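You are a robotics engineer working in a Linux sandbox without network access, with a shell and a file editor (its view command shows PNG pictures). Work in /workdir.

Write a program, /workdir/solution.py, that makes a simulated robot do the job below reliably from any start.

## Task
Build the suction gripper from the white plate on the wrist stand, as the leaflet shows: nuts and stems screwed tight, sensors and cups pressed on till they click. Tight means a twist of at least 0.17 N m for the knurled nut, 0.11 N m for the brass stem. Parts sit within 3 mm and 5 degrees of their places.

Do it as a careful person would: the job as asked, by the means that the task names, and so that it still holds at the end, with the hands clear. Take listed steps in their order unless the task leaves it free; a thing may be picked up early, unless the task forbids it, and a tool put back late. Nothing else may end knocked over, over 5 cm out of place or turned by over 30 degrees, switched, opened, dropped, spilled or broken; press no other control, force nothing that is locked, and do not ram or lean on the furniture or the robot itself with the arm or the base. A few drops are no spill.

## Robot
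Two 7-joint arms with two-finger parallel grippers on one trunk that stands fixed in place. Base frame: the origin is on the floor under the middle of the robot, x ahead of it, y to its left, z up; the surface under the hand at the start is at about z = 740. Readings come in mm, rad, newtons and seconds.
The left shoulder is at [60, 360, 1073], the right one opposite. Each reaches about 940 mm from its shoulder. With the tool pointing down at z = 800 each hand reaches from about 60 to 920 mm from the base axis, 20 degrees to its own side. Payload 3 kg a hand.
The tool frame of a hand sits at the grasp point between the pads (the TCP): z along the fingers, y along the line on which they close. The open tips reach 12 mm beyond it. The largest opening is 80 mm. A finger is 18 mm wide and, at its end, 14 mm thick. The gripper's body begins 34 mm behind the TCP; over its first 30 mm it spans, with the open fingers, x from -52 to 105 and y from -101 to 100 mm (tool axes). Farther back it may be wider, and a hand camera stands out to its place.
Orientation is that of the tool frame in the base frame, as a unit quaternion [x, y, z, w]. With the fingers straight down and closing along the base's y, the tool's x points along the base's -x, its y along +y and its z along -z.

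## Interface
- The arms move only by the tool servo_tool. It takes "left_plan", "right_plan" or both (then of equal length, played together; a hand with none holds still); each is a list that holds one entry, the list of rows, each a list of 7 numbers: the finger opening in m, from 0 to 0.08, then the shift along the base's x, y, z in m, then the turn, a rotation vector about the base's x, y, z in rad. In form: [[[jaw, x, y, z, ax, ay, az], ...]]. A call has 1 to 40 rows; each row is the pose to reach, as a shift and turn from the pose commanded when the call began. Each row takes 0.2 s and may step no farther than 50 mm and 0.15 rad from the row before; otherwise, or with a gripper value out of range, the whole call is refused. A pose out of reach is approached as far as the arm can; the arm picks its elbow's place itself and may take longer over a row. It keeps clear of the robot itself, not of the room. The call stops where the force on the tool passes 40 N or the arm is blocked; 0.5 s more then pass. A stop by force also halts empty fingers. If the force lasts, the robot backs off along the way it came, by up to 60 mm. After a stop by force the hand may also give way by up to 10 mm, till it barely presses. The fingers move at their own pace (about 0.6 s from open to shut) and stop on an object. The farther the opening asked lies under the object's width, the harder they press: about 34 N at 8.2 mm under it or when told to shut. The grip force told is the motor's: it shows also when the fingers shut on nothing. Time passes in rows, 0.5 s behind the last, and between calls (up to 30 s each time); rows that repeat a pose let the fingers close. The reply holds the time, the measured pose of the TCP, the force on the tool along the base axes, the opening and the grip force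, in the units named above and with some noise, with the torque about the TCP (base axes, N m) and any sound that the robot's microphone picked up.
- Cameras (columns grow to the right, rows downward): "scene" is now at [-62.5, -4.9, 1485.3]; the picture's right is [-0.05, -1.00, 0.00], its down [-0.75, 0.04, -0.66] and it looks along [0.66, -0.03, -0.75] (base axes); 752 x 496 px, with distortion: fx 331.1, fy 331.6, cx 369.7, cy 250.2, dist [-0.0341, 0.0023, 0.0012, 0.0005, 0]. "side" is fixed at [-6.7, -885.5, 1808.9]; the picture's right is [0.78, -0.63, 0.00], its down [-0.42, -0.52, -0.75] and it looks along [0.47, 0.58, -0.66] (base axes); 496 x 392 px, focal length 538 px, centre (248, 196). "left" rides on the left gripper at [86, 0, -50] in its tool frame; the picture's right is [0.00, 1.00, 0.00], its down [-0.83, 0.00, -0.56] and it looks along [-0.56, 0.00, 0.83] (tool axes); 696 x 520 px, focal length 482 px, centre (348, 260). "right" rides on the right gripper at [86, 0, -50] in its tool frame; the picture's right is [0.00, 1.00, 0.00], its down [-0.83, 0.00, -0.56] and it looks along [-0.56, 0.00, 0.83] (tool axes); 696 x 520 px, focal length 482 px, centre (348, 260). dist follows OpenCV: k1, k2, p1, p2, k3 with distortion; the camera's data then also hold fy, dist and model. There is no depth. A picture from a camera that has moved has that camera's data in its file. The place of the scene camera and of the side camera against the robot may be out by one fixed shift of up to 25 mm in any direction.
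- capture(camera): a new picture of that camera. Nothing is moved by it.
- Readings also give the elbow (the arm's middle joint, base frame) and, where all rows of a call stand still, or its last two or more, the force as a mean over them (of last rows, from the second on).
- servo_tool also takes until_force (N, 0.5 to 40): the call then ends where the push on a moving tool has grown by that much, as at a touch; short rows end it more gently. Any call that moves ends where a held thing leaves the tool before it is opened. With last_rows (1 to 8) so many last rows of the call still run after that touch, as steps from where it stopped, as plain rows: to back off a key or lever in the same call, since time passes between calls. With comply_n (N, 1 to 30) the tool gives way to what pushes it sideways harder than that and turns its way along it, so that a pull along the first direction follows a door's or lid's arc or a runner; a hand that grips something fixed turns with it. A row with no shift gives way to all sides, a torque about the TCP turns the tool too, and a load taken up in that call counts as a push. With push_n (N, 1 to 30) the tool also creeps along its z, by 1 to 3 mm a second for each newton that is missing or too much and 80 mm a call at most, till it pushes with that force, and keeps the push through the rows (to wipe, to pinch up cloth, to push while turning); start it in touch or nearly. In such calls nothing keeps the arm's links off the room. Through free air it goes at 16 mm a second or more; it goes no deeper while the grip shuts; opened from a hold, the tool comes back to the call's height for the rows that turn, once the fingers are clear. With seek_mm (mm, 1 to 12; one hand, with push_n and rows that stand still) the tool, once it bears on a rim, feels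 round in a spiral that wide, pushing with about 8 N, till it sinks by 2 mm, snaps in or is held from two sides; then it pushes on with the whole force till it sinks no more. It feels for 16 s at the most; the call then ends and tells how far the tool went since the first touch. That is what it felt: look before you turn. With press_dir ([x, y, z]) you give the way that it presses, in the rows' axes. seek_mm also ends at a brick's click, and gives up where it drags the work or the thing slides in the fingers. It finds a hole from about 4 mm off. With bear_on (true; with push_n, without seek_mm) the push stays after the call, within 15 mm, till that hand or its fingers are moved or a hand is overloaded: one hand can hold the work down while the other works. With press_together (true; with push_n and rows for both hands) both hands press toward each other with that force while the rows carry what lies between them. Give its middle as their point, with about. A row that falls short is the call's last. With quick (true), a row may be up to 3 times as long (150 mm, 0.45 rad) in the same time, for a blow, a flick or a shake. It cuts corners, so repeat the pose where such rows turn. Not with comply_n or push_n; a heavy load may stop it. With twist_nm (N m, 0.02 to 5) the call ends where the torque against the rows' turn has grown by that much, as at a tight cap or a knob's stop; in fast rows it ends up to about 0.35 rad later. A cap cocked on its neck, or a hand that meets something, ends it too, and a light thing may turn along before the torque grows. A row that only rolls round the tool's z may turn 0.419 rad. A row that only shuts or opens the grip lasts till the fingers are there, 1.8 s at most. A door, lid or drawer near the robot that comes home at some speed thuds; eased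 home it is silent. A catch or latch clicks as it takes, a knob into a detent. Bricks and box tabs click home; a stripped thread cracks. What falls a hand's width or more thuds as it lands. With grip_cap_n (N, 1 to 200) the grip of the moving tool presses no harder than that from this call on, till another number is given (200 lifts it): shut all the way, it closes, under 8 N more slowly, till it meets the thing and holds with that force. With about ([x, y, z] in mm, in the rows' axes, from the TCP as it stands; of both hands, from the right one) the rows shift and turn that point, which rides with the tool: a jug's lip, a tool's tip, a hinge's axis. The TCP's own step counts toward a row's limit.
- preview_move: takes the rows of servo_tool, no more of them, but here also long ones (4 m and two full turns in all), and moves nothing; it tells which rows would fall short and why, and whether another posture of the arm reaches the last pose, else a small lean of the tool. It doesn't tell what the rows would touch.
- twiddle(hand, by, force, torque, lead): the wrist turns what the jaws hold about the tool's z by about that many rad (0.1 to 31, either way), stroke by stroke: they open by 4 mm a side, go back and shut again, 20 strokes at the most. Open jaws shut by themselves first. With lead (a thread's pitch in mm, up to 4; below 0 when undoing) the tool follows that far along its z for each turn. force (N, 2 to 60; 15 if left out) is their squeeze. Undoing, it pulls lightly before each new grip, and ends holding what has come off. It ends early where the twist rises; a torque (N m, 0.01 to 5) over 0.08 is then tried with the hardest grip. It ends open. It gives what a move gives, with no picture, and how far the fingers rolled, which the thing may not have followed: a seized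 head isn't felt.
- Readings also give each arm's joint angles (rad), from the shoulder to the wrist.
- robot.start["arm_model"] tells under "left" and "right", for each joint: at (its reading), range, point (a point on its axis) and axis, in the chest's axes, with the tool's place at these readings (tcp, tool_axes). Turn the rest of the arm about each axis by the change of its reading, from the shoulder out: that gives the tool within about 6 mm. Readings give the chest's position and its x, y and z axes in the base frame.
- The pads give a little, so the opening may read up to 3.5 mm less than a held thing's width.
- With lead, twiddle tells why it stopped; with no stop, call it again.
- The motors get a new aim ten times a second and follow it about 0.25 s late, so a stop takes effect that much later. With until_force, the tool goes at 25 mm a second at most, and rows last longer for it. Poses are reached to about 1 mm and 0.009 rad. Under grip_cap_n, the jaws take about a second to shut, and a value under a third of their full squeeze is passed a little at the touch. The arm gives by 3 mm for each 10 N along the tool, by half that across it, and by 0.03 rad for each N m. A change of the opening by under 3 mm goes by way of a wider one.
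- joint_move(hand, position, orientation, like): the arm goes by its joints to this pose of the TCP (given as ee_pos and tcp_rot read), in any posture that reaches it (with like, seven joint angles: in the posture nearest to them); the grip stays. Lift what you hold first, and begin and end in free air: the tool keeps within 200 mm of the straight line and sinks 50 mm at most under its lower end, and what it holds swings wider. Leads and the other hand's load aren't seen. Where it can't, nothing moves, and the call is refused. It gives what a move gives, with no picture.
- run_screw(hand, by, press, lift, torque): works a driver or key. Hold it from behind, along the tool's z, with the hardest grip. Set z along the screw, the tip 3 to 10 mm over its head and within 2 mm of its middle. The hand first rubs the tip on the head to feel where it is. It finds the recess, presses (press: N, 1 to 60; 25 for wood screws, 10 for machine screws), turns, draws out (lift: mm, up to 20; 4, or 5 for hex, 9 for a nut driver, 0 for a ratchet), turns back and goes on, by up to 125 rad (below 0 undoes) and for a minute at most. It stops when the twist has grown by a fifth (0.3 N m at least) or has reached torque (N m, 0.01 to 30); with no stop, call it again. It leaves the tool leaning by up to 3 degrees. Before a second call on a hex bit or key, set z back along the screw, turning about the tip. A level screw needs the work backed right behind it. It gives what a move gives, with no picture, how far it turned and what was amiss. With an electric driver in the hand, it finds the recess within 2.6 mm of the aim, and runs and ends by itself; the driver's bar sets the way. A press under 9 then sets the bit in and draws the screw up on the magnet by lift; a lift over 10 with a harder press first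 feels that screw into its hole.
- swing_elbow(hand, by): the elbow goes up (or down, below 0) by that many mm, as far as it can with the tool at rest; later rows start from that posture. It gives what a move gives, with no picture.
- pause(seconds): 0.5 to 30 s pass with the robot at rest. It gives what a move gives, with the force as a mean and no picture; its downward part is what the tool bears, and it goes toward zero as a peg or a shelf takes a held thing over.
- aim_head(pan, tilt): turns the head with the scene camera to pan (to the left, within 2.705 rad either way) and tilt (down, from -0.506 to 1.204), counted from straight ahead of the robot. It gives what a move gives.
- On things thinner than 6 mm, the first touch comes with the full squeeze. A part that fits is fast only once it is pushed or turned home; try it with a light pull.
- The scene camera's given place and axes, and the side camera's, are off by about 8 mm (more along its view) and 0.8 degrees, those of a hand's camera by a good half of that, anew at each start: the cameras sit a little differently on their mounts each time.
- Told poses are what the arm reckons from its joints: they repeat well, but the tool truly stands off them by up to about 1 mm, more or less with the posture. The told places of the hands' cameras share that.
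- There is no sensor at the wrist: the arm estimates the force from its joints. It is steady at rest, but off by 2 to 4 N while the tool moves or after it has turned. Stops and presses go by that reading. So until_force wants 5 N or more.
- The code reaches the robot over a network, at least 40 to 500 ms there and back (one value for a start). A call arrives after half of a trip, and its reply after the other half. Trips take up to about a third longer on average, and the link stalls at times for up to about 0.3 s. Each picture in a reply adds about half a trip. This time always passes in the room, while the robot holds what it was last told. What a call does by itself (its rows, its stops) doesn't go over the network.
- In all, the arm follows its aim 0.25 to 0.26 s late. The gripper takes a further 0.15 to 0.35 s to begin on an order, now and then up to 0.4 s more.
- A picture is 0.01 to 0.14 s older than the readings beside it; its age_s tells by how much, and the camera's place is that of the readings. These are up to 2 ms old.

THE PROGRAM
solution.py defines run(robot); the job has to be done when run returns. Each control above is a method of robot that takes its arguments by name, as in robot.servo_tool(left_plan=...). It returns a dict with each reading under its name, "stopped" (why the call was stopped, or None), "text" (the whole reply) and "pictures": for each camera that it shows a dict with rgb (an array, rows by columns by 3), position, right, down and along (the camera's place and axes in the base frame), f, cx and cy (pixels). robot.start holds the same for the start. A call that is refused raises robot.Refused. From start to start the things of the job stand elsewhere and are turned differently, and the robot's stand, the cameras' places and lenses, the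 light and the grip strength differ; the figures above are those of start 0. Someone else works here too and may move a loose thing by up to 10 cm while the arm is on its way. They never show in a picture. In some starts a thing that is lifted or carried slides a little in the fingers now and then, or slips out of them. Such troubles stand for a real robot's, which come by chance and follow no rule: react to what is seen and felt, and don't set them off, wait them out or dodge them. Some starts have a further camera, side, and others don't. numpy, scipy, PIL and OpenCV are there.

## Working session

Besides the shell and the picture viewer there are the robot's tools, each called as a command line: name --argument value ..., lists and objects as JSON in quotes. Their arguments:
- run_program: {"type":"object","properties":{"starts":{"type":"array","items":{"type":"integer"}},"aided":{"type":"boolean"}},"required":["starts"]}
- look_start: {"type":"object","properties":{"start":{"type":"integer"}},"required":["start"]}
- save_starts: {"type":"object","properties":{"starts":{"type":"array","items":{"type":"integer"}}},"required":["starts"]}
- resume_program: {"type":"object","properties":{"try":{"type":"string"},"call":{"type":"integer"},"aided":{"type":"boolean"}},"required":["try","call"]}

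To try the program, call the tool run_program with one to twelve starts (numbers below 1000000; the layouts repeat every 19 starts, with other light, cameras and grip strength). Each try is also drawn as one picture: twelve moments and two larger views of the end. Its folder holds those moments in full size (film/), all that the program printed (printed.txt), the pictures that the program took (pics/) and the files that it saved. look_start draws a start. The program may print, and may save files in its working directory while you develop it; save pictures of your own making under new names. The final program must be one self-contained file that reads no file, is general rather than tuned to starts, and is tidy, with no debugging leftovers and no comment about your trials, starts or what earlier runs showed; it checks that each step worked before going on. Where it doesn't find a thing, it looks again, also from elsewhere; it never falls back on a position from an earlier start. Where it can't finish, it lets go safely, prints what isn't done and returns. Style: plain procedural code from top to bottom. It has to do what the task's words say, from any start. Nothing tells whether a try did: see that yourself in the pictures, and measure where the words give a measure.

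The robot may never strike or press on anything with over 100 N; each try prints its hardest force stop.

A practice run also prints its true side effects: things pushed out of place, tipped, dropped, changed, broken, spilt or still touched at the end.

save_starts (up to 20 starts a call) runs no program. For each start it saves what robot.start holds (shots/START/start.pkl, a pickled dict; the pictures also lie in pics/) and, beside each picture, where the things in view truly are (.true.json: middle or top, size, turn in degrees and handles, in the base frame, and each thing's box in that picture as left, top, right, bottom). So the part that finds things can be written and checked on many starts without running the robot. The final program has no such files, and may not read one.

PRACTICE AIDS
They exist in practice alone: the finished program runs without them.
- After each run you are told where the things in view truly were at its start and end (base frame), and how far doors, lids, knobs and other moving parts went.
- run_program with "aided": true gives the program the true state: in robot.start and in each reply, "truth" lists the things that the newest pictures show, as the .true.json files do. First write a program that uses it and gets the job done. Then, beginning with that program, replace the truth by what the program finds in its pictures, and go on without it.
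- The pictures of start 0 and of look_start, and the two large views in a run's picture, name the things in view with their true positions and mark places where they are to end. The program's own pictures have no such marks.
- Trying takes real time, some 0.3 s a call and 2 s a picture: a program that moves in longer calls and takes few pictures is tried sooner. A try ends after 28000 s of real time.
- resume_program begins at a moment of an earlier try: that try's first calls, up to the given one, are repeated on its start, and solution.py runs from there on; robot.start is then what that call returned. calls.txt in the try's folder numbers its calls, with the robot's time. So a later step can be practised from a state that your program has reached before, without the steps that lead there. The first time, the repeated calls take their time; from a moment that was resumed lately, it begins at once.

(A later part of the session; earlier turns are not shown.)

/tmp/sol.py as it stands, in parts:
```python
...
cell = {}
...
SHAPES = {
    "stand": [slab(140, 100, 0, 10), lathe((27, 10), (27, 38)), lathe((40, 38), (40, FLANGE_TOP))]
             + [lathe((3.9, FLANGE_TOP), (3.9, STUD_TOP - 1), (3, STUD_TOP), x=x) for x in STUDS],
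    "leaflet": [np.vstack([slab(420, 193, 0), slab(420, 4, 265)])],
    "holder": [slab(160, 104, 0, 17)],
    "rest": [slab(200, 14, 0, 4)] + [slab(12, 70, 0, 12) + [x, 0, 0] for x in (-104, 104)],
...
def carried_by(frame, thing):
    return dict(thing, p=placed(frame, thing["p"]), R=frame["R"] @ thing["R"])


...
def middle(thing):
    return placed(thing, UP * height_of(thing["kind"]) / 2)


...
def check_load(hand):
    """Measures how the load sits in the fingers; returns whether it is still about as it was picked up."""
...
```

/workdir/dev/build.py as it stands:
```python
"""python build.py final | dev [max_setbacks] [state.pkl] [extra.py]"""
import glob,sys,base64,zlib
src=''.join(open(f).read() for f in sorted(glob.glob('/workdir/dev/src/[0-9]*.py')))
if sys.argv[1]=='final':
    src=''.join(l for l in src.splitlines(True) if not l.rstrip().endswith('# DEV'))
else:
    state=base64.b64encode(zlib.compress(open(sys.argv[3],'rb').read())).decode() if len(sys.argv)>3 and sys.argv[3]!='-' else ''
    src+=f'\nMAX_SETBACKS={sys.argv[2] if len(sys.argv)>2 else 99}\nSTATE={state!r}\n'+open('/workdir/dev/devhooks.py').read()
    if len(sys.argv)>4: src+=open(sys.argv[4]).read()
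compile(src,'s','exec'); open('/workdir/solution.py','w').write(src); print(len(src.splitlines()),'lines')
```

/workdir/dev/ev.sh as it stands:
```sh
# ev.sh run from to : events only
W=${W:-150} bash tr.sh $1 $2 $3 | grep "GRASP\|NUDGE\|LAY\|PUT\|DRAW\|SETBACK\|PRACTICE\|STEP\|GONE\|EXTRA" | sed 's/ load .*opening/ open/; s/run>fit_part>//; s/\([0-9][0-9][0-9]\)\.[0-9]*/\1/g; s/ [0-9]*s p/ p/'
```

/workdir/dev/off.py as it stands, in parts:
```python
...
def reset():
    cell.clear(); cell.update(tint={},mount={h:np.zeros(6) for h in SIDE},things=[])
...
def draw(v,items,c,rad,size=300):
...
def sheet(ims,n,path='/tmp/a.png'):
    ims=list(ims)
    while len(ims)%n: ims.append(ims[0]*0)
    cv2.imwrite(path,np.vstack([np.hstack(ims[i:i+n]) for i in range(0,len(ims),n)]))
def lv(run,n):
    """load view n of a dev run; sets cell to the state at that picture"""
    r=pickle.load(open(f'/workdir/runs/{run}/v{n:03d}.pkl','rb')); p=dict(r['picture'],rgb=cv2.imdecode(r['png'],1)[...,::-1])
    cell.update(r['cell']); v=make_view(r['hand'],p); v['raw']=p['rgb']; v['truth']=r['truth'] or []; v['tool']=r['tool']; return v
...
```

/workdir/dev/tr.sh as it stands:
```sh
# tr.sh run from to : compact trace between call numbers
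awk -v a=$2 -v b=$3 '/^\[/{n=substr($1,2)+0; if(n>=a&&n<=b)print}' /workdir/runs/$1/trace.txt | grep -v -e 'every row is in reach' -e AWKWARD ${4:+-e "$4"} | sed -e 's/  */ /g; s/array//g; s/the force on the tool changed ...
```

```bash
cd /workdir/runs; for s in 110 111 112 118; do echo == $s; ls 035_start$s | wc -l; cat 035_start$s/printed.txt | tail -4 | cut -c1-200; ls -lat --time-style=full-iso 035_start$s | sed -n 2,3p | cut -c30-; tail -3 035_start$s/trace.txt 2>/dev/null| cut -c1-220; done; grep -n 'view\["\(rgb\|light\|dark\|green\)"\]\|view\[\(image\|colour\)\]' ../dev/src/*.py | cut -c1-200
```

```text
== 110
24
3570 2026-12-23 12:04:20.111845305 +0000 trace.txt
9141 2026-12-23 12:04:19.897799160 +0000 v020.pkl
[40 81s p18] send left 15 {} [607.2  71.4 867.3] off [ 0.06  0.25 -0.3 ] 0.006 F [ 0.1 -1.2 -1.9] Tz 0.19 open 80.0 0.0 q [ 0.5  0.5  0.  -0.   0. ] 
[42 86s p19] send left 16 {} [607.8  71.4 902. ] off [-0.54  0.25  0.  ] 0.003 F [-1.1 -0.9 -4.7] Tz 0.09 open 80.0 0.0 q [ 0.2  0.4  0.3 -0.2 -1.5] 
[43 86s p20] MOUNT left [ -2.61   0.56 -11.71] [0.23 0.27 0.13] 0.2048513724767232
== 111
25
4561 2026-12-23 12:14:19.571870589 +0000 trace.txt
7490 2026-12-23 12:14:16.719234399 +0000 state43.pkl
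[43 77s p20] SURVEY plate(549.5,45.7,752.0 y87.5 t0 s0.87) holder(640.8,356.3,740.0 y90.2 t0 s0.90) stand(660.7,51.2,740.0 y90.2 t0 s0.88) leaflet(941.7,60.4,740.0 y85.6 t0 s0.79) spacer(512.8,-251.7,740.0 y21.7 t0 s0.87
[43 77s p20] STEP ('spacer', 0) cpu 52
[43 77s p20] AWKWARD plate(549.5,45.7,752.0 y87.5 t0 s0.87) stem(762.2,148.4,740.0 y34.8 t0 s0.73) sensor(636.7,222.6,740.0 y0.0 t0 s0.79) cup(680.2,-91.5,740.0 y0.0 t0 s0.80) stem(688.2,98.9,750.0 y8.5 t0 s0.73)
== 112
16
6519 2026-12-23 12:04:27.426942715 +0000 v012.pkl
4096 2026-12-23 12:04:27.423845613 +0000 .
[21 32s p9] send right 7 {} [ 739.6 -149.8 1099.8] off [ 0.4 -0.2  0.2] 0.005 F [-0.7 -0.6  1.5] Tz -0.13 open 80.0 0.1 q [0.3 0.8 0.  0.  0.3] 
[23 34s p10] send right 5 {} [ 594.5 -151.1 1099.8] off [0.5 1.1 0.2] 0.003 F [ 0.5 -0.3  0. ] Tz -0.2 open 80.0 0.0 q [0.3 0.2 0.1 0.1 0.3] 
[25 37s p11] send right 5 {} [ 445.3 -150.1 1100.2] off [-0.3  0.1 -0.2] 0.006 F [ 0.8 -0.5  0.4] Tz -0.09 open 80.0 0.1 q [ 0.3 -0.2  0.1  0.1  0.4] 
== 118
16
3359 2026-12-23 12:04:27.333510418 +0000 v012.pkl
4096 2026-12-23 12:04:27.327845609 +0000 .
[21 29s p9] send right 7 {} [ 739.9 -150.  1099.7] off [0.1 0.  0.3] 0.003 F [-1.7 -0.2  0.4] Tz -0.01 open 80.0 0.0 q [0.3 0.8 0.  0.  0.3] 
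[23 31s p10] send right 5 {} [ 594.6 -150.3 1099.9] off [0.4 0.3 0.1] 0.004 F [-0.8  1.1  1. ] Tz 0.02 open 80.0 0.2 q [0.3 0.2 0.  0.1 0.3] 
[25 33s p11] send right 5 {} [ 444.8 -150.2 1099.8] off [0.2 0.2 0.2] 0.004 F [-2.3 -0.1 -0.1] Tz -0.06 open 80.0 0.2 q [ 0.4 -0.2  0.1  0.1  0.4] 
../dev/src/2_pictures.py:43:    view["floor"] = min(project(view, tips)[1] - (8 if mount.any() else 50), len(view["light"]) - 2)
../dev/src/2_pictures.py:63:    return ((pixels > 2) & (pixels < [view["light"].shape[1] - 3, view["floor"]])).all(axis=-1)
../dev/src/2_pictures.py:147:                offset, strength = edge_offsets(view[image], pixels, normals, width)
../dev/src/2_pictures.py:170:    mask = np.zeros(view["light"].shape if size is None else size[::-1], np.uint8)
../dev/src/2_pictures.py:203:    patch = view[colour][low[1]:high[1], low[0]:high[0]]
../dev/src/3_finding.py:19:        image = view[colour][:int(view["floor"])]
../dev/src/3_finding.py:104:        dark = (view["light"] < 0.6 * np.median(view["light"][silhouette(view, rough, SHAPES["plate"]) > 0]))
../dev/src/3_finding.py:166:    mask = cv2.morphologyEx((view[colour][:int(view["floor"])] > 0.5).astype(np.uint8), cv2.MORPH_CLOSE,
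../dev/src/5_stock.py:83:            green = view["green"][:int(view["floor"])][inside[:int(view["floor"])] > 0]
../dev/src/6_handling.py:177:    view["floor"] = len(view["light"]) - 2
```

```bash
cd /workdir/dev; grep -n "WRENCH\|STEP\|ON SEAT stem" ../runs/035_start121/trace.txt | cut -c1-200 | sed -n 3,34p
```

```text
301:[268 482s p61] STEP ('nut', -26) cpu 99
367:[331 624s p66] WRENCH nut [23.  23.7] 0.13
375:[338 633s p66] WRENCH nut [23.7 23.8 23.4 22.4 22.6 23.4] 0.26
381:[344 644s p68] STEP ('nut', 26) cpu 102
451:[411 786s p73] WRENCH nut [22.2 22.4 22.7 23.7] 0.13
459:[418 796s p73] WRENCH nut [23.7 23.8 23.7 22.7 22.6 23.5] 0.28
466:[425 808s p75] STEP ('stem', -165) cpu 103
516:[472 900s p80] WRENCH stem [21.  20.6 19.8 18.6 19.  20.2] 0.4
521:[478 912s p82] ON SEAT stem(711.2,-264.2,808.1 y149.4 t1 s0.72) off [ 0.64 -0.1  -0.74]
522:[478 912s p82] STEP ('stem', -85) cpu 106
572:[525 1007s p87] WRENCH stem [20.8 20.5 19.5 18.4 18.9 20. ] 0.39
577:[531 1019s p89] ON SEAT stem(710.7,-184.6,808.2 y149.4 t1 s0.72) off [ 0.36 -0.69 -0.73]
578:[531 1019s p89] STEP ('stem', 85) cpu 108
635:[585 1124s p94] WRENCH stem [21.  21.  20.2 19.  18.6 19.7] 0.25
642:[593 1136s p96] ON SEAT stem(709.7,-14.2,807.8 y91.2 t1 s0.71) off [ 0.31 -0.31 -0.53]
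643:[593 1136s p96] STEP ('stem', 165) cpu 110
695:[642 1234s p101] WRENCH stem [18.7 19.8] 0.35
702:[650 1248s p103] ON SEAT stem(710.0,65.6,809.0 y101.7 t2 s0.58) off [-0.13  0.41 -0.31]
703:[650 1248s p103] STEP ('sensor', -125) cpu 111
732:[677 1294s p110] STEP ('sensor', 125) cpu 113
765:[708 1342s p117] STEP ('cup', -165) cpu 114
771:[714 1354s p119] ON SEAT stem(710.6,-264.4,809.2 y89.9 t1 s0.75) off [-0.82 -0.17  0.15]
794:[735 1390s p124] STEP ('cup', -85) cpu 116
799:[740 1395s p126] ON SEAT stem(710.3,-183.1,807.2 y90.2 t0 s0.74) off [-0.53  1.11 -1.84]
822:[761 1430s p131] STEP ('cup', 85) cpu 117
829:[768 1437s p133] ON SEAT stem(710.1,-14.4,808.9 y89.8 t0 s0.74) off [ 0.66 -0.17 -0.11]
855:[792 1472s p138] STEP ('cup', 165) cpu 118
862:[799 1484s p140] ON SEAT stem(710.1,67.1,811.8 y106.6 t1 s0.71) off [1.32 1.34 2.75]
```

```bash
cd /workdir/dev; W=170 bash ev.sh 035_start115 0 9999 | grep -n -B3 -A3 "SETBACK the nut"; grep "LOAD cup\|GRASP.*cup\|SETBACK the cup" ../runs/035_start116/trace.txt | cut -c1-200
```

```text
10-[143 p40] GRASP right plate(534,-10.8,751 y87.9 t0 s0.86) [530 -10.65 760 1.53 0.] open 55.8
11-[155 p43] STEP ('nut', -26) cpu 65
12-[169 p47] GRASP right nut(425,-13.9,739 y-0.0 t0 s0.82) [425 -13.86 754 0.79 0.] open 22.6
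13:[170 p47] SETBACK the nut has slipped out of the fingers @ fetch>pick_up>move>send>send
14-[205 p63] STEP ('nut', -26) cpu 89
15-[216 p65] GRASP left stem(436,-103,749 y-45.0 t90 s0.73) [447 -115 754 -0.78 0.] open 20.4
16-[221 p66] PUT left stem(437,-14.4,750 y-12.8 t90 s0.73) [454 -18.15 754 -0.26 0.]
--
19-[260 p73] GRASP left stem(643,53.2,815 y18.8 t0 s0.74) [643 53.23 837 -0.72 0.] open 18.2
20-[265 p74] PUT left stem(507,162,740 y20.8 t0 s0.74) [507 161 761 -0.72 -0.]
21-[282 p78] GRASP right nut(422,-93.4,739 y0.0 t0 s0.57) [421 -93.39 754 0.79 0.] open 25.2
22:[290 p79] SETBACK the nut does not go in @ insert
23-[296 p80] PUT right nut(580,-288,740 y45.3 t0 s0.57) [580 -287 755 1.58 -0.]
24-[335 p98] STEP ('nut', -26) cpu 129
25-[347 p100] GRASP right nut(580,-299,750 y91.6 t90 s0.77) [580 -292 754 1.6 0.] open 22.0
--
28-[374 p104] PUT right nut(447,-53.5,752 y1.4 t90 s0.78) [454 -53.79 754 0.03 0.]
29-[397 p108] GRASP right nut(461,-53.0,750 y-178 t90 s0.79) [451 -53.3 756 0.03 0.44] open 22.0
30-[402 p109] PUT right nut(507,-193,740 y-88.2 t0 s0.79) [507 -193 756 1.6 -0.7]
31:[414 p113] SETBACK the nut is no longer where it was @ fetch>inspect
32-[451 p129] STEP ('nut', -26) cpu 166
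33-[464 p131] GRASP left nut(584,-208,740 y0.0 t0 s0.81) [583 -207 757 -0.26 0.44] open 23.4
34-[469 p132] PUT left nut(508,-198,740 y-30.1 t0 s0.81) [507 -197 756 -0.79 0.44]
[74 146s p25] GRASP right cup(628.9,-285.6,739.8 y0.0 t0 s0.93) [ 628.95 -285.62  764.83    0.52    0.  ] load [-0.12 -0.   25.17] opening 35.4
[77 151s p26] LOAD cup [-0.12 -0.   25.17] -> [-0.    0.91 24.56] share 0.84
[783 1546s p156] GRASP right cup(735.5,-518.1,739.5 y-0.0 t0 s0.96) [ 735.52 -518.12  764.47   -0.26    0.  ] load [-0.13 -0.   25.53] opening 36.4
[787 1555s p157] LOAD cup [-0.13 -0.   25.53] -> [ 0.05  0.85 25.57] share 0.75
[809 1587s p163] GRASP right cup(472.8,19.0,739.9 y-0.0 t0 s0.94) [472.83  18.96 764.93   0.79   0.  ] load [-0.05 -0.   24.37] opening 35.5
[813 1594s p164] LOAD cup [-0.05 -0.   24.37] -> [ 0.02  2.68 22.5 ] share 0.48
[813 1594s p164] SETBACK the cup has slid in the fingers @ run>fit_part>bring_over
[817 1602s p165] LOAD cup [ 0.02  2.68 22.5 ] -> [ 0.13  2.57 22.75] share 0.5
[874 1706s p187] GRASP right cup(582.6,-532.2,739.7 y0.0 t0 s0.96) [ 582.64 -532.21  764.65   -0.26    0.  ] load [ 0.4   0.   25.15] opening 35.5
[878 1715s p188] LOAD cup [ 0.4   0.   25.15] -> [ 0.5   0.93 25.16] share 0.76
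[900 1748s p194] GRASP right cup(579.4,-413.2,739.7 y0.0 t0 s0.96) [ 579.35 -413.2   764.72    0.26    0.  ] load [ 0.17  0.   24.38] opening 34.9
[904 1756s p195] LOAD cup [ 0.17  0.   24.38] -> [ 0.2   1.54 23.67] share 0.51
[927 1789s p201] GRASP right cup(668.4,-439.1,739.7 y0.0 t0 s0.95) [ 668.36 -439.08  764.68   -0.79    0.  ] load [-0.31 -0.   24.62] opening 35.9
[931 1799s p202] LOAD cup [-0.31 -0.   24.62] -> [-0.17  2.58 23.05] share 0.55
[931 1799s p202] SETBACK the cup has slid in the fingers @ run>fit_part>bring_over
[935 1807s p203] LOAD cup [-0.17  2.58 23.05] -> [-0.1   1.63 23.93] share 0.59
[991 1905s p225] GRASP left cup(526.7,37.0,739.9 y0.0 t0 s0.93) [526.75  37.05 764.88  -0.52   0.  ] load [-0.39 -0.   24.92] opening 35.5
[995 1913s p226] LOAD cup [-0.39 -0.   24.92] -> [-0.4   0.48 24.35] share 0.74
```

```bash
cd /workdir/dev; W=220 bash tr.sh 035_start121 612 646 | sed 's/ off \[[^]]*\] [0-9.]*//' ; echo; W=220 bash tr.sh 035_start121 576 586 | sed 's/ off \[[^]]*\] [0-9.]*//'; cat x_tight.py
```

```text
[612 1168s p100] L 2 {'until_force': 12} [788.2 111.6 761.5] F [-0.7 1.3 1.8] Tz -0.05 open 33.1 0.1 q [0.1 1.2 0.4 -0.4 -1.5] 
[613 1169s p100] L 1 {'grip_cap_n': 200} [788.2 111.8 761.4] F [-1.1 1.6 2.2] Tz -0.07 open 20.2 44.0 q [0.1 1.2 0.4 -0.4 -1.5] 
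[613 1169s p100] GRASP left stem(788.3,111.5,739.8 y22.0 t0 s0.74) [788.34 111.52 761.8 -1.97 0.] load [-0.08 0. 21.7] opening 20.2
[614 1170s p100] L 4 [788.4 111.1 816.9] F [1.2 0.7 -0.2] Tz -0.02 open 20.2 44.0 q [0.1 1.1 0.4 -0.4 -1.5] 
[615 1173s p100] L 9 [559.2 66.1 857.1] F [0.4 0.1 0.5] Tz -0.08 open 20.2 43.7 q [0.1 0.5 0.5 -0.3 -0.8] 
[616 1176s p100] L 11 [709.2 66.3 860.1] F [-1.1 1.1 1.] Tz -0.13 open 20.2 43.6 q [0.1 0.8 0.4 -0.4 -0.9] 
[617 1176s p101] LOAD stem [-0.08 0. 21.7] -> [-0.14 0.49 21.02] share 0.71
[618 1178s p101] L 3 [709.3 65.1 841.5] F [-0.3 0.2 1.] Tz -0.11 open 20.2 44.0 q [0.1 0.8 0.4 -0.4 -0.9] 
[619 1180s p101] L 7 {'until_force': 8} [709.7 65.4 833.1] F [0.6 0.4 0.4] Tz 0.03 open 18.2 44.0 q [0.1 0.8 0.4 -0.4 -0.9] ['stopped in row 7 (left hand): touch']
[619 1180s p101] TOUCH stem [0.12 0.05 2.79]
[620 1182s p101] L 7 {'twist_nm': 1.5} [709.5 66.3 832.6] F [-0.7 2.9 -0.5] Tz -0.11 open 18.2 43.8 q [-0.2 1. 0.8 -0.8 -3.5] 
[621 1184s p101] L 1 [709.3 65.2 832.8] F [0.5 1. 0.3] Tz 0.04 open 30.2 0.0 q [-0.2 1. 0.8 -0.8 -3.5] 
[622 1185s p101] L 2 {'until_force': 30} [709.5 65.3 835.7] F [0.7 -0.7 -1.4] Tz 0.0 open 30.2 0.1 q [-0.2 1. 0.8 -0.8 -3.5] 
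[623 1189s p101] L 15 [709.9 65.2 837.9] F [1.8 -4.6 0.7] Tz 0.09 open 30.2 0.0 q [0.6 0.8 -0.2 0.2 2.1] 
[624 1190s p101] L 2 [710.4 65.4 834.5] F [1. -4.9 1.3] Tz 0.26 open 30.2 0.0 q [0.6 0.8 -0.3 0.3 2.] 
[625 1192s p101] L 1 {'grip_cap_n': 8} [709.9 65.2 834.5] F [0.3 -4.4 2.4] Tz 0.16 open 20.0 9.7 q [0.6 0.8 -0.3 0.3 2.] 
[626 1196s p101] L 15 {'twist_nm': 1.5} [710.3 65.5 833.7] F [-4.9 6.7 -2.9] Tz -0.07 open 18.9 5.0 q [-0.2 1. 0.8 -0.8 -3.5] 
[627 1197s p101] L 1 [710.4 65.5 833.9] F [-1.2 3.1 -2.9] Tz -0.1 open 29.8 0.0 q [-0.2 1. 0.8 -0.8 -3.5] 
[628 1201s p101] L 15 [709.8 65. 835.] F [1.3 -1.5 -0.4] Tz -0.04 open 29.8 0.0 q [0.7 0.8 -0.3 0.3 2.] 
[629 1202s p101] L 2 [710.2 65. 834.] F [-0.6 -0.9 -0.5] Tz 0.12 open 29.8 0.1 q [0.7 0.8 -0.3 0.3 2.] 
[630 1204s p101] L 1 {'grip_cap_n': 8} [710.1 65. 834.] F [-0.3 -0.8 0.] Tz 0.02 open 20.2 10.7 q [0.7 0.8 -0.3 0.3 2.] 
[631 1208s p101] L 15 {'twist_nm': 1.5} [710. 66. 833.] F [-6.3 7.6 -2.4] Tz 0.0 open 18.9 6.0 q [-0.1 1. 0.8 -0.8 -3.5] 
[632 1210s p101] L 1 [710.1 65.9 833.1] F [-0.8 3.6 -2.] Tz -0.08 open 29.8 0.0 q [-0.1 1. 0.8 -0.8 -3.5] 
[633 1214s p101] L 15 [710.1 65.2 834.] F [0.9 -0.6 -0.5] Tz 0.16 open 29.8 0.0 q [0.7 0.8 -0.3 0.3 2.] 
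[634 1215s p101] L 2 [710.6 65. 832.9] F [1.3 -1. -0.5] Tz -0.11 open 29.8 0.1 q [0.7 0.8 -0.3 0.3 2.] 
[635 1218s p101] L 1 {'grip_cap_n': 8} [710.1 65.2 832.8] F [2.3 -0.7 -0.1] Tz -0.04 open 20.2 9.6 q [0.7 0.8 -0.3 0.3 2.] 
[636 1222s p101] L 15 {'twist_nm': 1.5} [710.8 64.4 832.] F [-4.4 5.3 -0.2] Tz -0.2 open 19.8 4.9 q [-0.1 1. 0.7 -0.7 -3.5] 
[637 1224s p101] L 1 [710.8 64.8 831.1] F [-2.6 5.3 -1.7] Tz -0.08 open 29.8 0.1 q [-0.1 1. 0.7 -0.7 -3.5] 
[638 1227s p101] L 15 [710.3 64.6 833.] F [-0.9 0.5 0.5] Tz -0.13 open 29.8 0.1 q [0.7 0.8 -0.3 0.3 2.] 
[639 1229s p101] L 2 [710.3 64.6 832.6] F [-1.9 0.8 1.3] Tz -0.03 open 29.8 0.1 q [0.7 0.8 -0.3 0.3 2.] 
[640 1232s p101] L 1 {'grip_cap_n': 32} [710.2 65.5 832.4] F [-1. 0.1 -0.2] Tz 0.13 open 18.7 24.1 q [0.7 0.8 -0.3 0.3 2.] 
[641 1233s p101] L 1 {'twist_nm': 1.5} [710.1 65.6 832.4] F [-0.3 -0.8 -0.7] Tz 0.28 open 19.8 29.7 q [0.6 0.8 -0.3 0.3 1.9] 
[642 1234s p101] L 1 [710.1 65.7 832.3] F [-0.4 0.1 -0.1] Tz -0.07 open 29.8 0.0 q [0.6 0.8 -0.3 0.3 1.9] 
[642 1234s p101] WRENCH stem [18.7 19.8] 0.35
[643 1236s p101] L 1 [710.1 65.6 832.3] F [-0.2 0. 0.2] Tz -0.08 open 32.8 0.1 q [0.6 0.8 -0.3 0.3 1.9] 
[644 1239s p101] L 3 {'until_force': 30} [710. 65.5 887.1] F [-1. -0.4 -1.7] Tz 0.0 open 32.8 0.0 q [0.7 0.7 -0.3 0.2 1.9] 
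[645 1239s p101] preview left [709.12 25.79 941. -1.56 0.] 7 left hand would fall short: row 6, 7 (row 6: joint 7 at its end (1 is at the shoulder); short by 4.0 mm and 2.601 rad; another posture of the arm reaches the l
[646 1245s p101] L 25 [708.8 65.1 940.9] F [-2.1 5.1 -3.] Tz -0.07 open 32.8 0.1 q [0.3 0.6 0.2 -0.1 -0.8] 

[576 1108s p94] R 1 [709.5 -13.6 830.8] F [1. 3. -0.5] Tz -0.53 open 29.8 0.1 q [0.7 0.9 -0.3 0.3 2.] 
[577 1111s p94] R 15 [709.5 -14. 832.1] F [0.5 0.3 -0.3] Tz 0.14 open 29.8 0.1 q [-0. 1. 0.7 -0.7 -3.4] 
[578 1112s p94] R 2 [709.4 -14.1 831.7] F [0.3 0.6 -0.4] Tz 0.11 open 29.8 0.2 q [-0. 1. 0.7 -0.7 -3.4] 
[579 1115s p94] R 1 {'grip_cap_n': 32} [709.2 -13.9 831.6] F [-0.6 0.6 -0.3] Tz 0.16 open 21.0 25.0 q [-0. 1. 0.7 -0.7 -3.4] 
[580 1116s p94] R 1 {'twist_nm': 1.5} [709.1 -13.9 831.6] F [0.9 0. 1.2] Tz 0.09 open 21.0 24.3 q [0. 1. 0.7 -0.7 -3.3] 
[581 1118s p94] R 1 {'twist_nm': 1.5} [709. -14.1 831.7] F [-3.1 0.7 -0.1] Tz 0.06 open 20.2 25.8 q [0. 1. 0.7 -0.7 -3.1] 
[582 1119s p94] R 1 {'twist_nm': 1.5} [709.4 -13.6 831.6] F [0.6 2.5 0.6] Tz -0.09 open 19.0 23.9 q [0. 1. 0.6 -0.6 -3.] 
[583 1121s p94] R 1 {'twist_nm': 1.5} [709.4 -13.6 831.6] F [3.1 1.1 -0.2] Tz 0.25 open 18.6 25.3 q [0. 1. 0.6 -0.6 -2.9] 
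[584 1122s p94] R 1 {'twist_nm': 1.5} [709.3 -13.6 831.6] F [-1.2 -0.3 0.4] Tz 0.21 open 19.7 26.2 q [0.1 1. 0.6 -0.6 -2.7] 
[585 1124s p94] R 1 [709.3 -13.8 831.6] F [-1.7 -1.8 -0.1] Tz -0.04 open 29.8 0.1 q [0.1 1. 0.6 -0.6 -2.7] 
[585 1124s p94] WRENCH stem [21. 21. 20.2 19. 18.6 19.7] 0.25
[586 1126s p94] R 1 [709.3 -13.8 831.6] F [-1.9 -1.7 -0.2] Tz -0.04 open 32.6 0.1 q [0.1 1. 0.6 -0.6 -2.7] 

def show(tag, hand):
    r = cell["reply"]
    trace("X", tag, "yaw", round(heading(tool_of(hand)), 2), "z", reading(hand, "ee_pos")[2], "Tz", reading(hand, "ft_torque")[2], "open", reading(hand, "opening"), reading(hand, "grasp_force"), extra())
def tw(hand, **kw):
    t = cell["reply"]["time"]
    cell["reply"] = cell["robot"].twiddle(hand=hand, **kw); cell["aim"][hand] = tool_of(hand); show(("twiddle", kw, round(cell["reply"]["time"] - t)), hand)
def probe(hand, kind, place):
    def centre():
        set_jaw(hand, WIDTH[kind] + 9)
        a = room_to_roll(hand); roll(hand, (a[0] - a[1]) / 2 - 1.5)
        move(hand, np.array([*place, pose_of(hand)[3], 0]))
    for torque in (0.15, 0.25, 0.4):
        centre(); tw(hand, by=6, force=15, torque=torque, lead=1.25)
    for cap, limits in ((0, (0.05, 0.1, 0.15)), (12, (0.15, 0.25, 0.35)), (20, (0.25, 0.35, 0.5)), (200, (0.35, 0.5, 0.7, 1.0))):
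        for limit in limits:
            centre(); roll(hand, 0.2, 0.1)
            if cap: set_jaw(hand, 0, grip_cap_n=cap)
            y0, t0 = heading(tool_of(hand)), reading(hand, "ft_torque")[2]
            roll(hand, 1.1, 0.05, twist_nm=limit); st = cell["reply"]["stopped"]; t1 = reading(hand, "ft_torque")[2]; op = reading(hand, "opening"); ex = extra()
            set_jaw(hand, WIDTH[kind] + 9)
            trace("X", kind, "cap", cap, "limit", limit, "turned", round(wrapped(y0 - heading(tool_of(hand))), 2), bool(st), "Tz", t0, t1, reading(hand, "ft_torque")[2], "open", op, [e for e in ex if "heard" in e])
    centre(); tw(hand, by=6, force=15, torque=1.0, lead=1.25)
def run(robot):
    cell.update(robot=robot, reply=robot.start); dev_start([]); cell["aim"] = {h: tool_of(h) for h in SIDE}
    probe("right", "nut", [660.4, -126, 831.5])
    let_go("right", 36)
    global screw_tight
    def screw_tight(hand, seat):
        roll(hand, min(room_to_roll(hand)[0], 3.5), twist_nm=1.2); cell["load"] = None
        set_jaw(hand, 30); send(hand, [[0, 0, 3, 0, 0, 0]] * 2, until_force=30)
        place = seat["p"] + [0, 0, 24]
        move(hand, np.array([*place + [0, 0, 2], pose_of(hand)[3], 0]))
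        tw(hand, by=12, force=8, lead=1.25); tw(hand, by=12, force=8, lead=1.25)
        probe(hand, "stem", place)
        raise RuntimeError("dev stop")
    try: fit_part("stem", -165)
    except RuntimeError: pass
```

```bash
cd /workdir/dev; cat > t39.py <<'E'
exec(open('off.py').read())
ims=[]
for run,n in (('035_start116',157),('035_start116',164),('035_start116',195),('035_start116',202),('035_start116',203),('035_start116',226)):
    reset(); v=lv(run,n); tool=v['tool']
    def look(hand): return v
    def tool_of(hand): return tool
    check_load(v['hand']); held=carried_by(tool,cell['load'])
    ims.append(draw(v,[(held,SHAPES['cup'])],middle(held),38,380))
sheet(ims,3)
E
python t39.py; cat ../runs/0{16,24,35}_*/trace.txt | grep LOAD | python -c "
import sys,re,numpy as np,collections
D=collections.defaultdict(list)
for l in sys.stdin:
    m=re.search(r'LOAD (\w+) \[(.*?)\] -> \[(.*?)\] share (.*)',l); D[m[1]].append([*(np.array(m[3].split(),float)-np.array(m[2].split(),float)),float(m[4])])
np.set_printoptions(precision=2,suppress=True)
for k,v in D.items(): print(k,len(v),*[np.percentile(np.array(v)[:,i],[0,5,50,95,100]) for i in range(4)])
"
```

```text
LOAD cup [-0.13 -0.   25.53] -> [ 0.05  0.85 25.57] share 0.75
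LOAD cup [-0.05 -0.   24.37] -> [ 0.02  2.68 22.5 ] share 0.49
LOAD cup [ 0.17  0.   24.38] -> [ 0.2   1.54 23.68] share 0.51
LOAD cup [-0.31 -0.   24.62] -> [-0.17  2.58 23.04] share 0.54
LOAD cup [-0.17  2.58 23.05] -> [-0.1   1.63 23.93] share 0.59
LOAD cup [-0.39 -0.   24.92] -> [-0.4   0.48 24.35] share 0.74
nut 85 [-4.02 -0.36 -0.19  0.04  0.16] [-0.76 -0.37  0.09  0.51  0.86] [-1.16 -0.87 -0.18  0.48  2.53] [0.49 0.66 0.78 0.89 1.  ]
cup 167 [-0.83 -0.08  0.1   0.21  0.37] [-1.73 -0.81  0.05  0.96  2.68] [-2.92 -1.55 -0.3   0.34  0.88] [0.44 0.57 0.73 0.82 0.89]
plate 38 [-0.03 -0.02  0.01  0.06  0.09] [-0.88 -0.47  0.19  0.65  0.99] [-1.32 -0.67  0.12  0.89  0.95] [0.41 0.5  0.73 0.89 0.94]
stem 155 [-5.11 -0.96 -0.1   0.08  0.36] [-0.89 -0.48  0.13  0.67  1.04] [-2.01 -0.73  0.22  1.48  2.6 ] [0.37 0.5  0.64 0.77 0.88]
spacer 26 [-0.01 -0.01  0.    0.02  0.08] [-0.64 -0.51 -0.1   0.7   0.81] [-0.79 -0.57  0.17  0.83  1.22] [0.42 0.47 0.62 0.8  0.85]
sensor 81 [-6.83 -0.25 -0.11 -0.01  0.  ] [-0.73 -0.54  0.07  0.55  1.18] [-1.92 -1.3  -0.57  0.63  6.91] [0.4  0.66 0.8  0.88 0.9 ]
```

View /tmp/a.png

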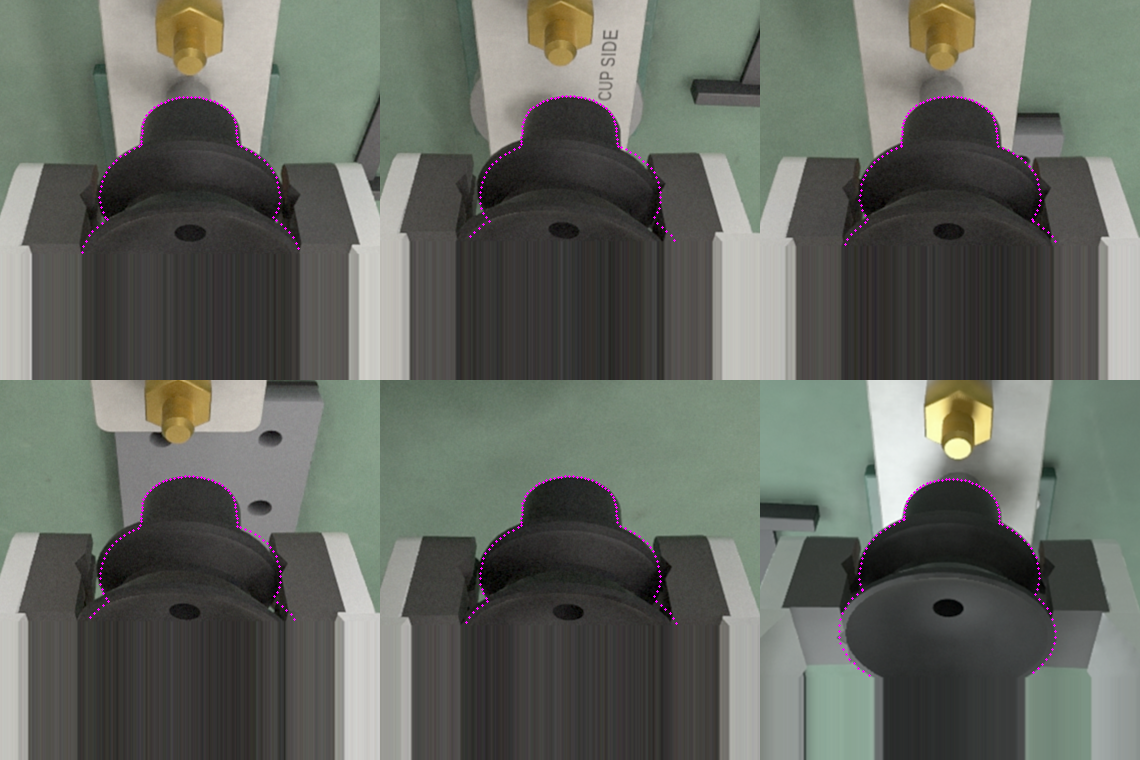

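```bash
cd /workdir/dev; python build.py final; awk 'length>120' ../solution.py; grep -n -i "DEV\b\|trace\|truth\|pickle\|open(" ../solution.py; cp ../solution.py /tmp/final_036.py
```

```text
1637 lines
```

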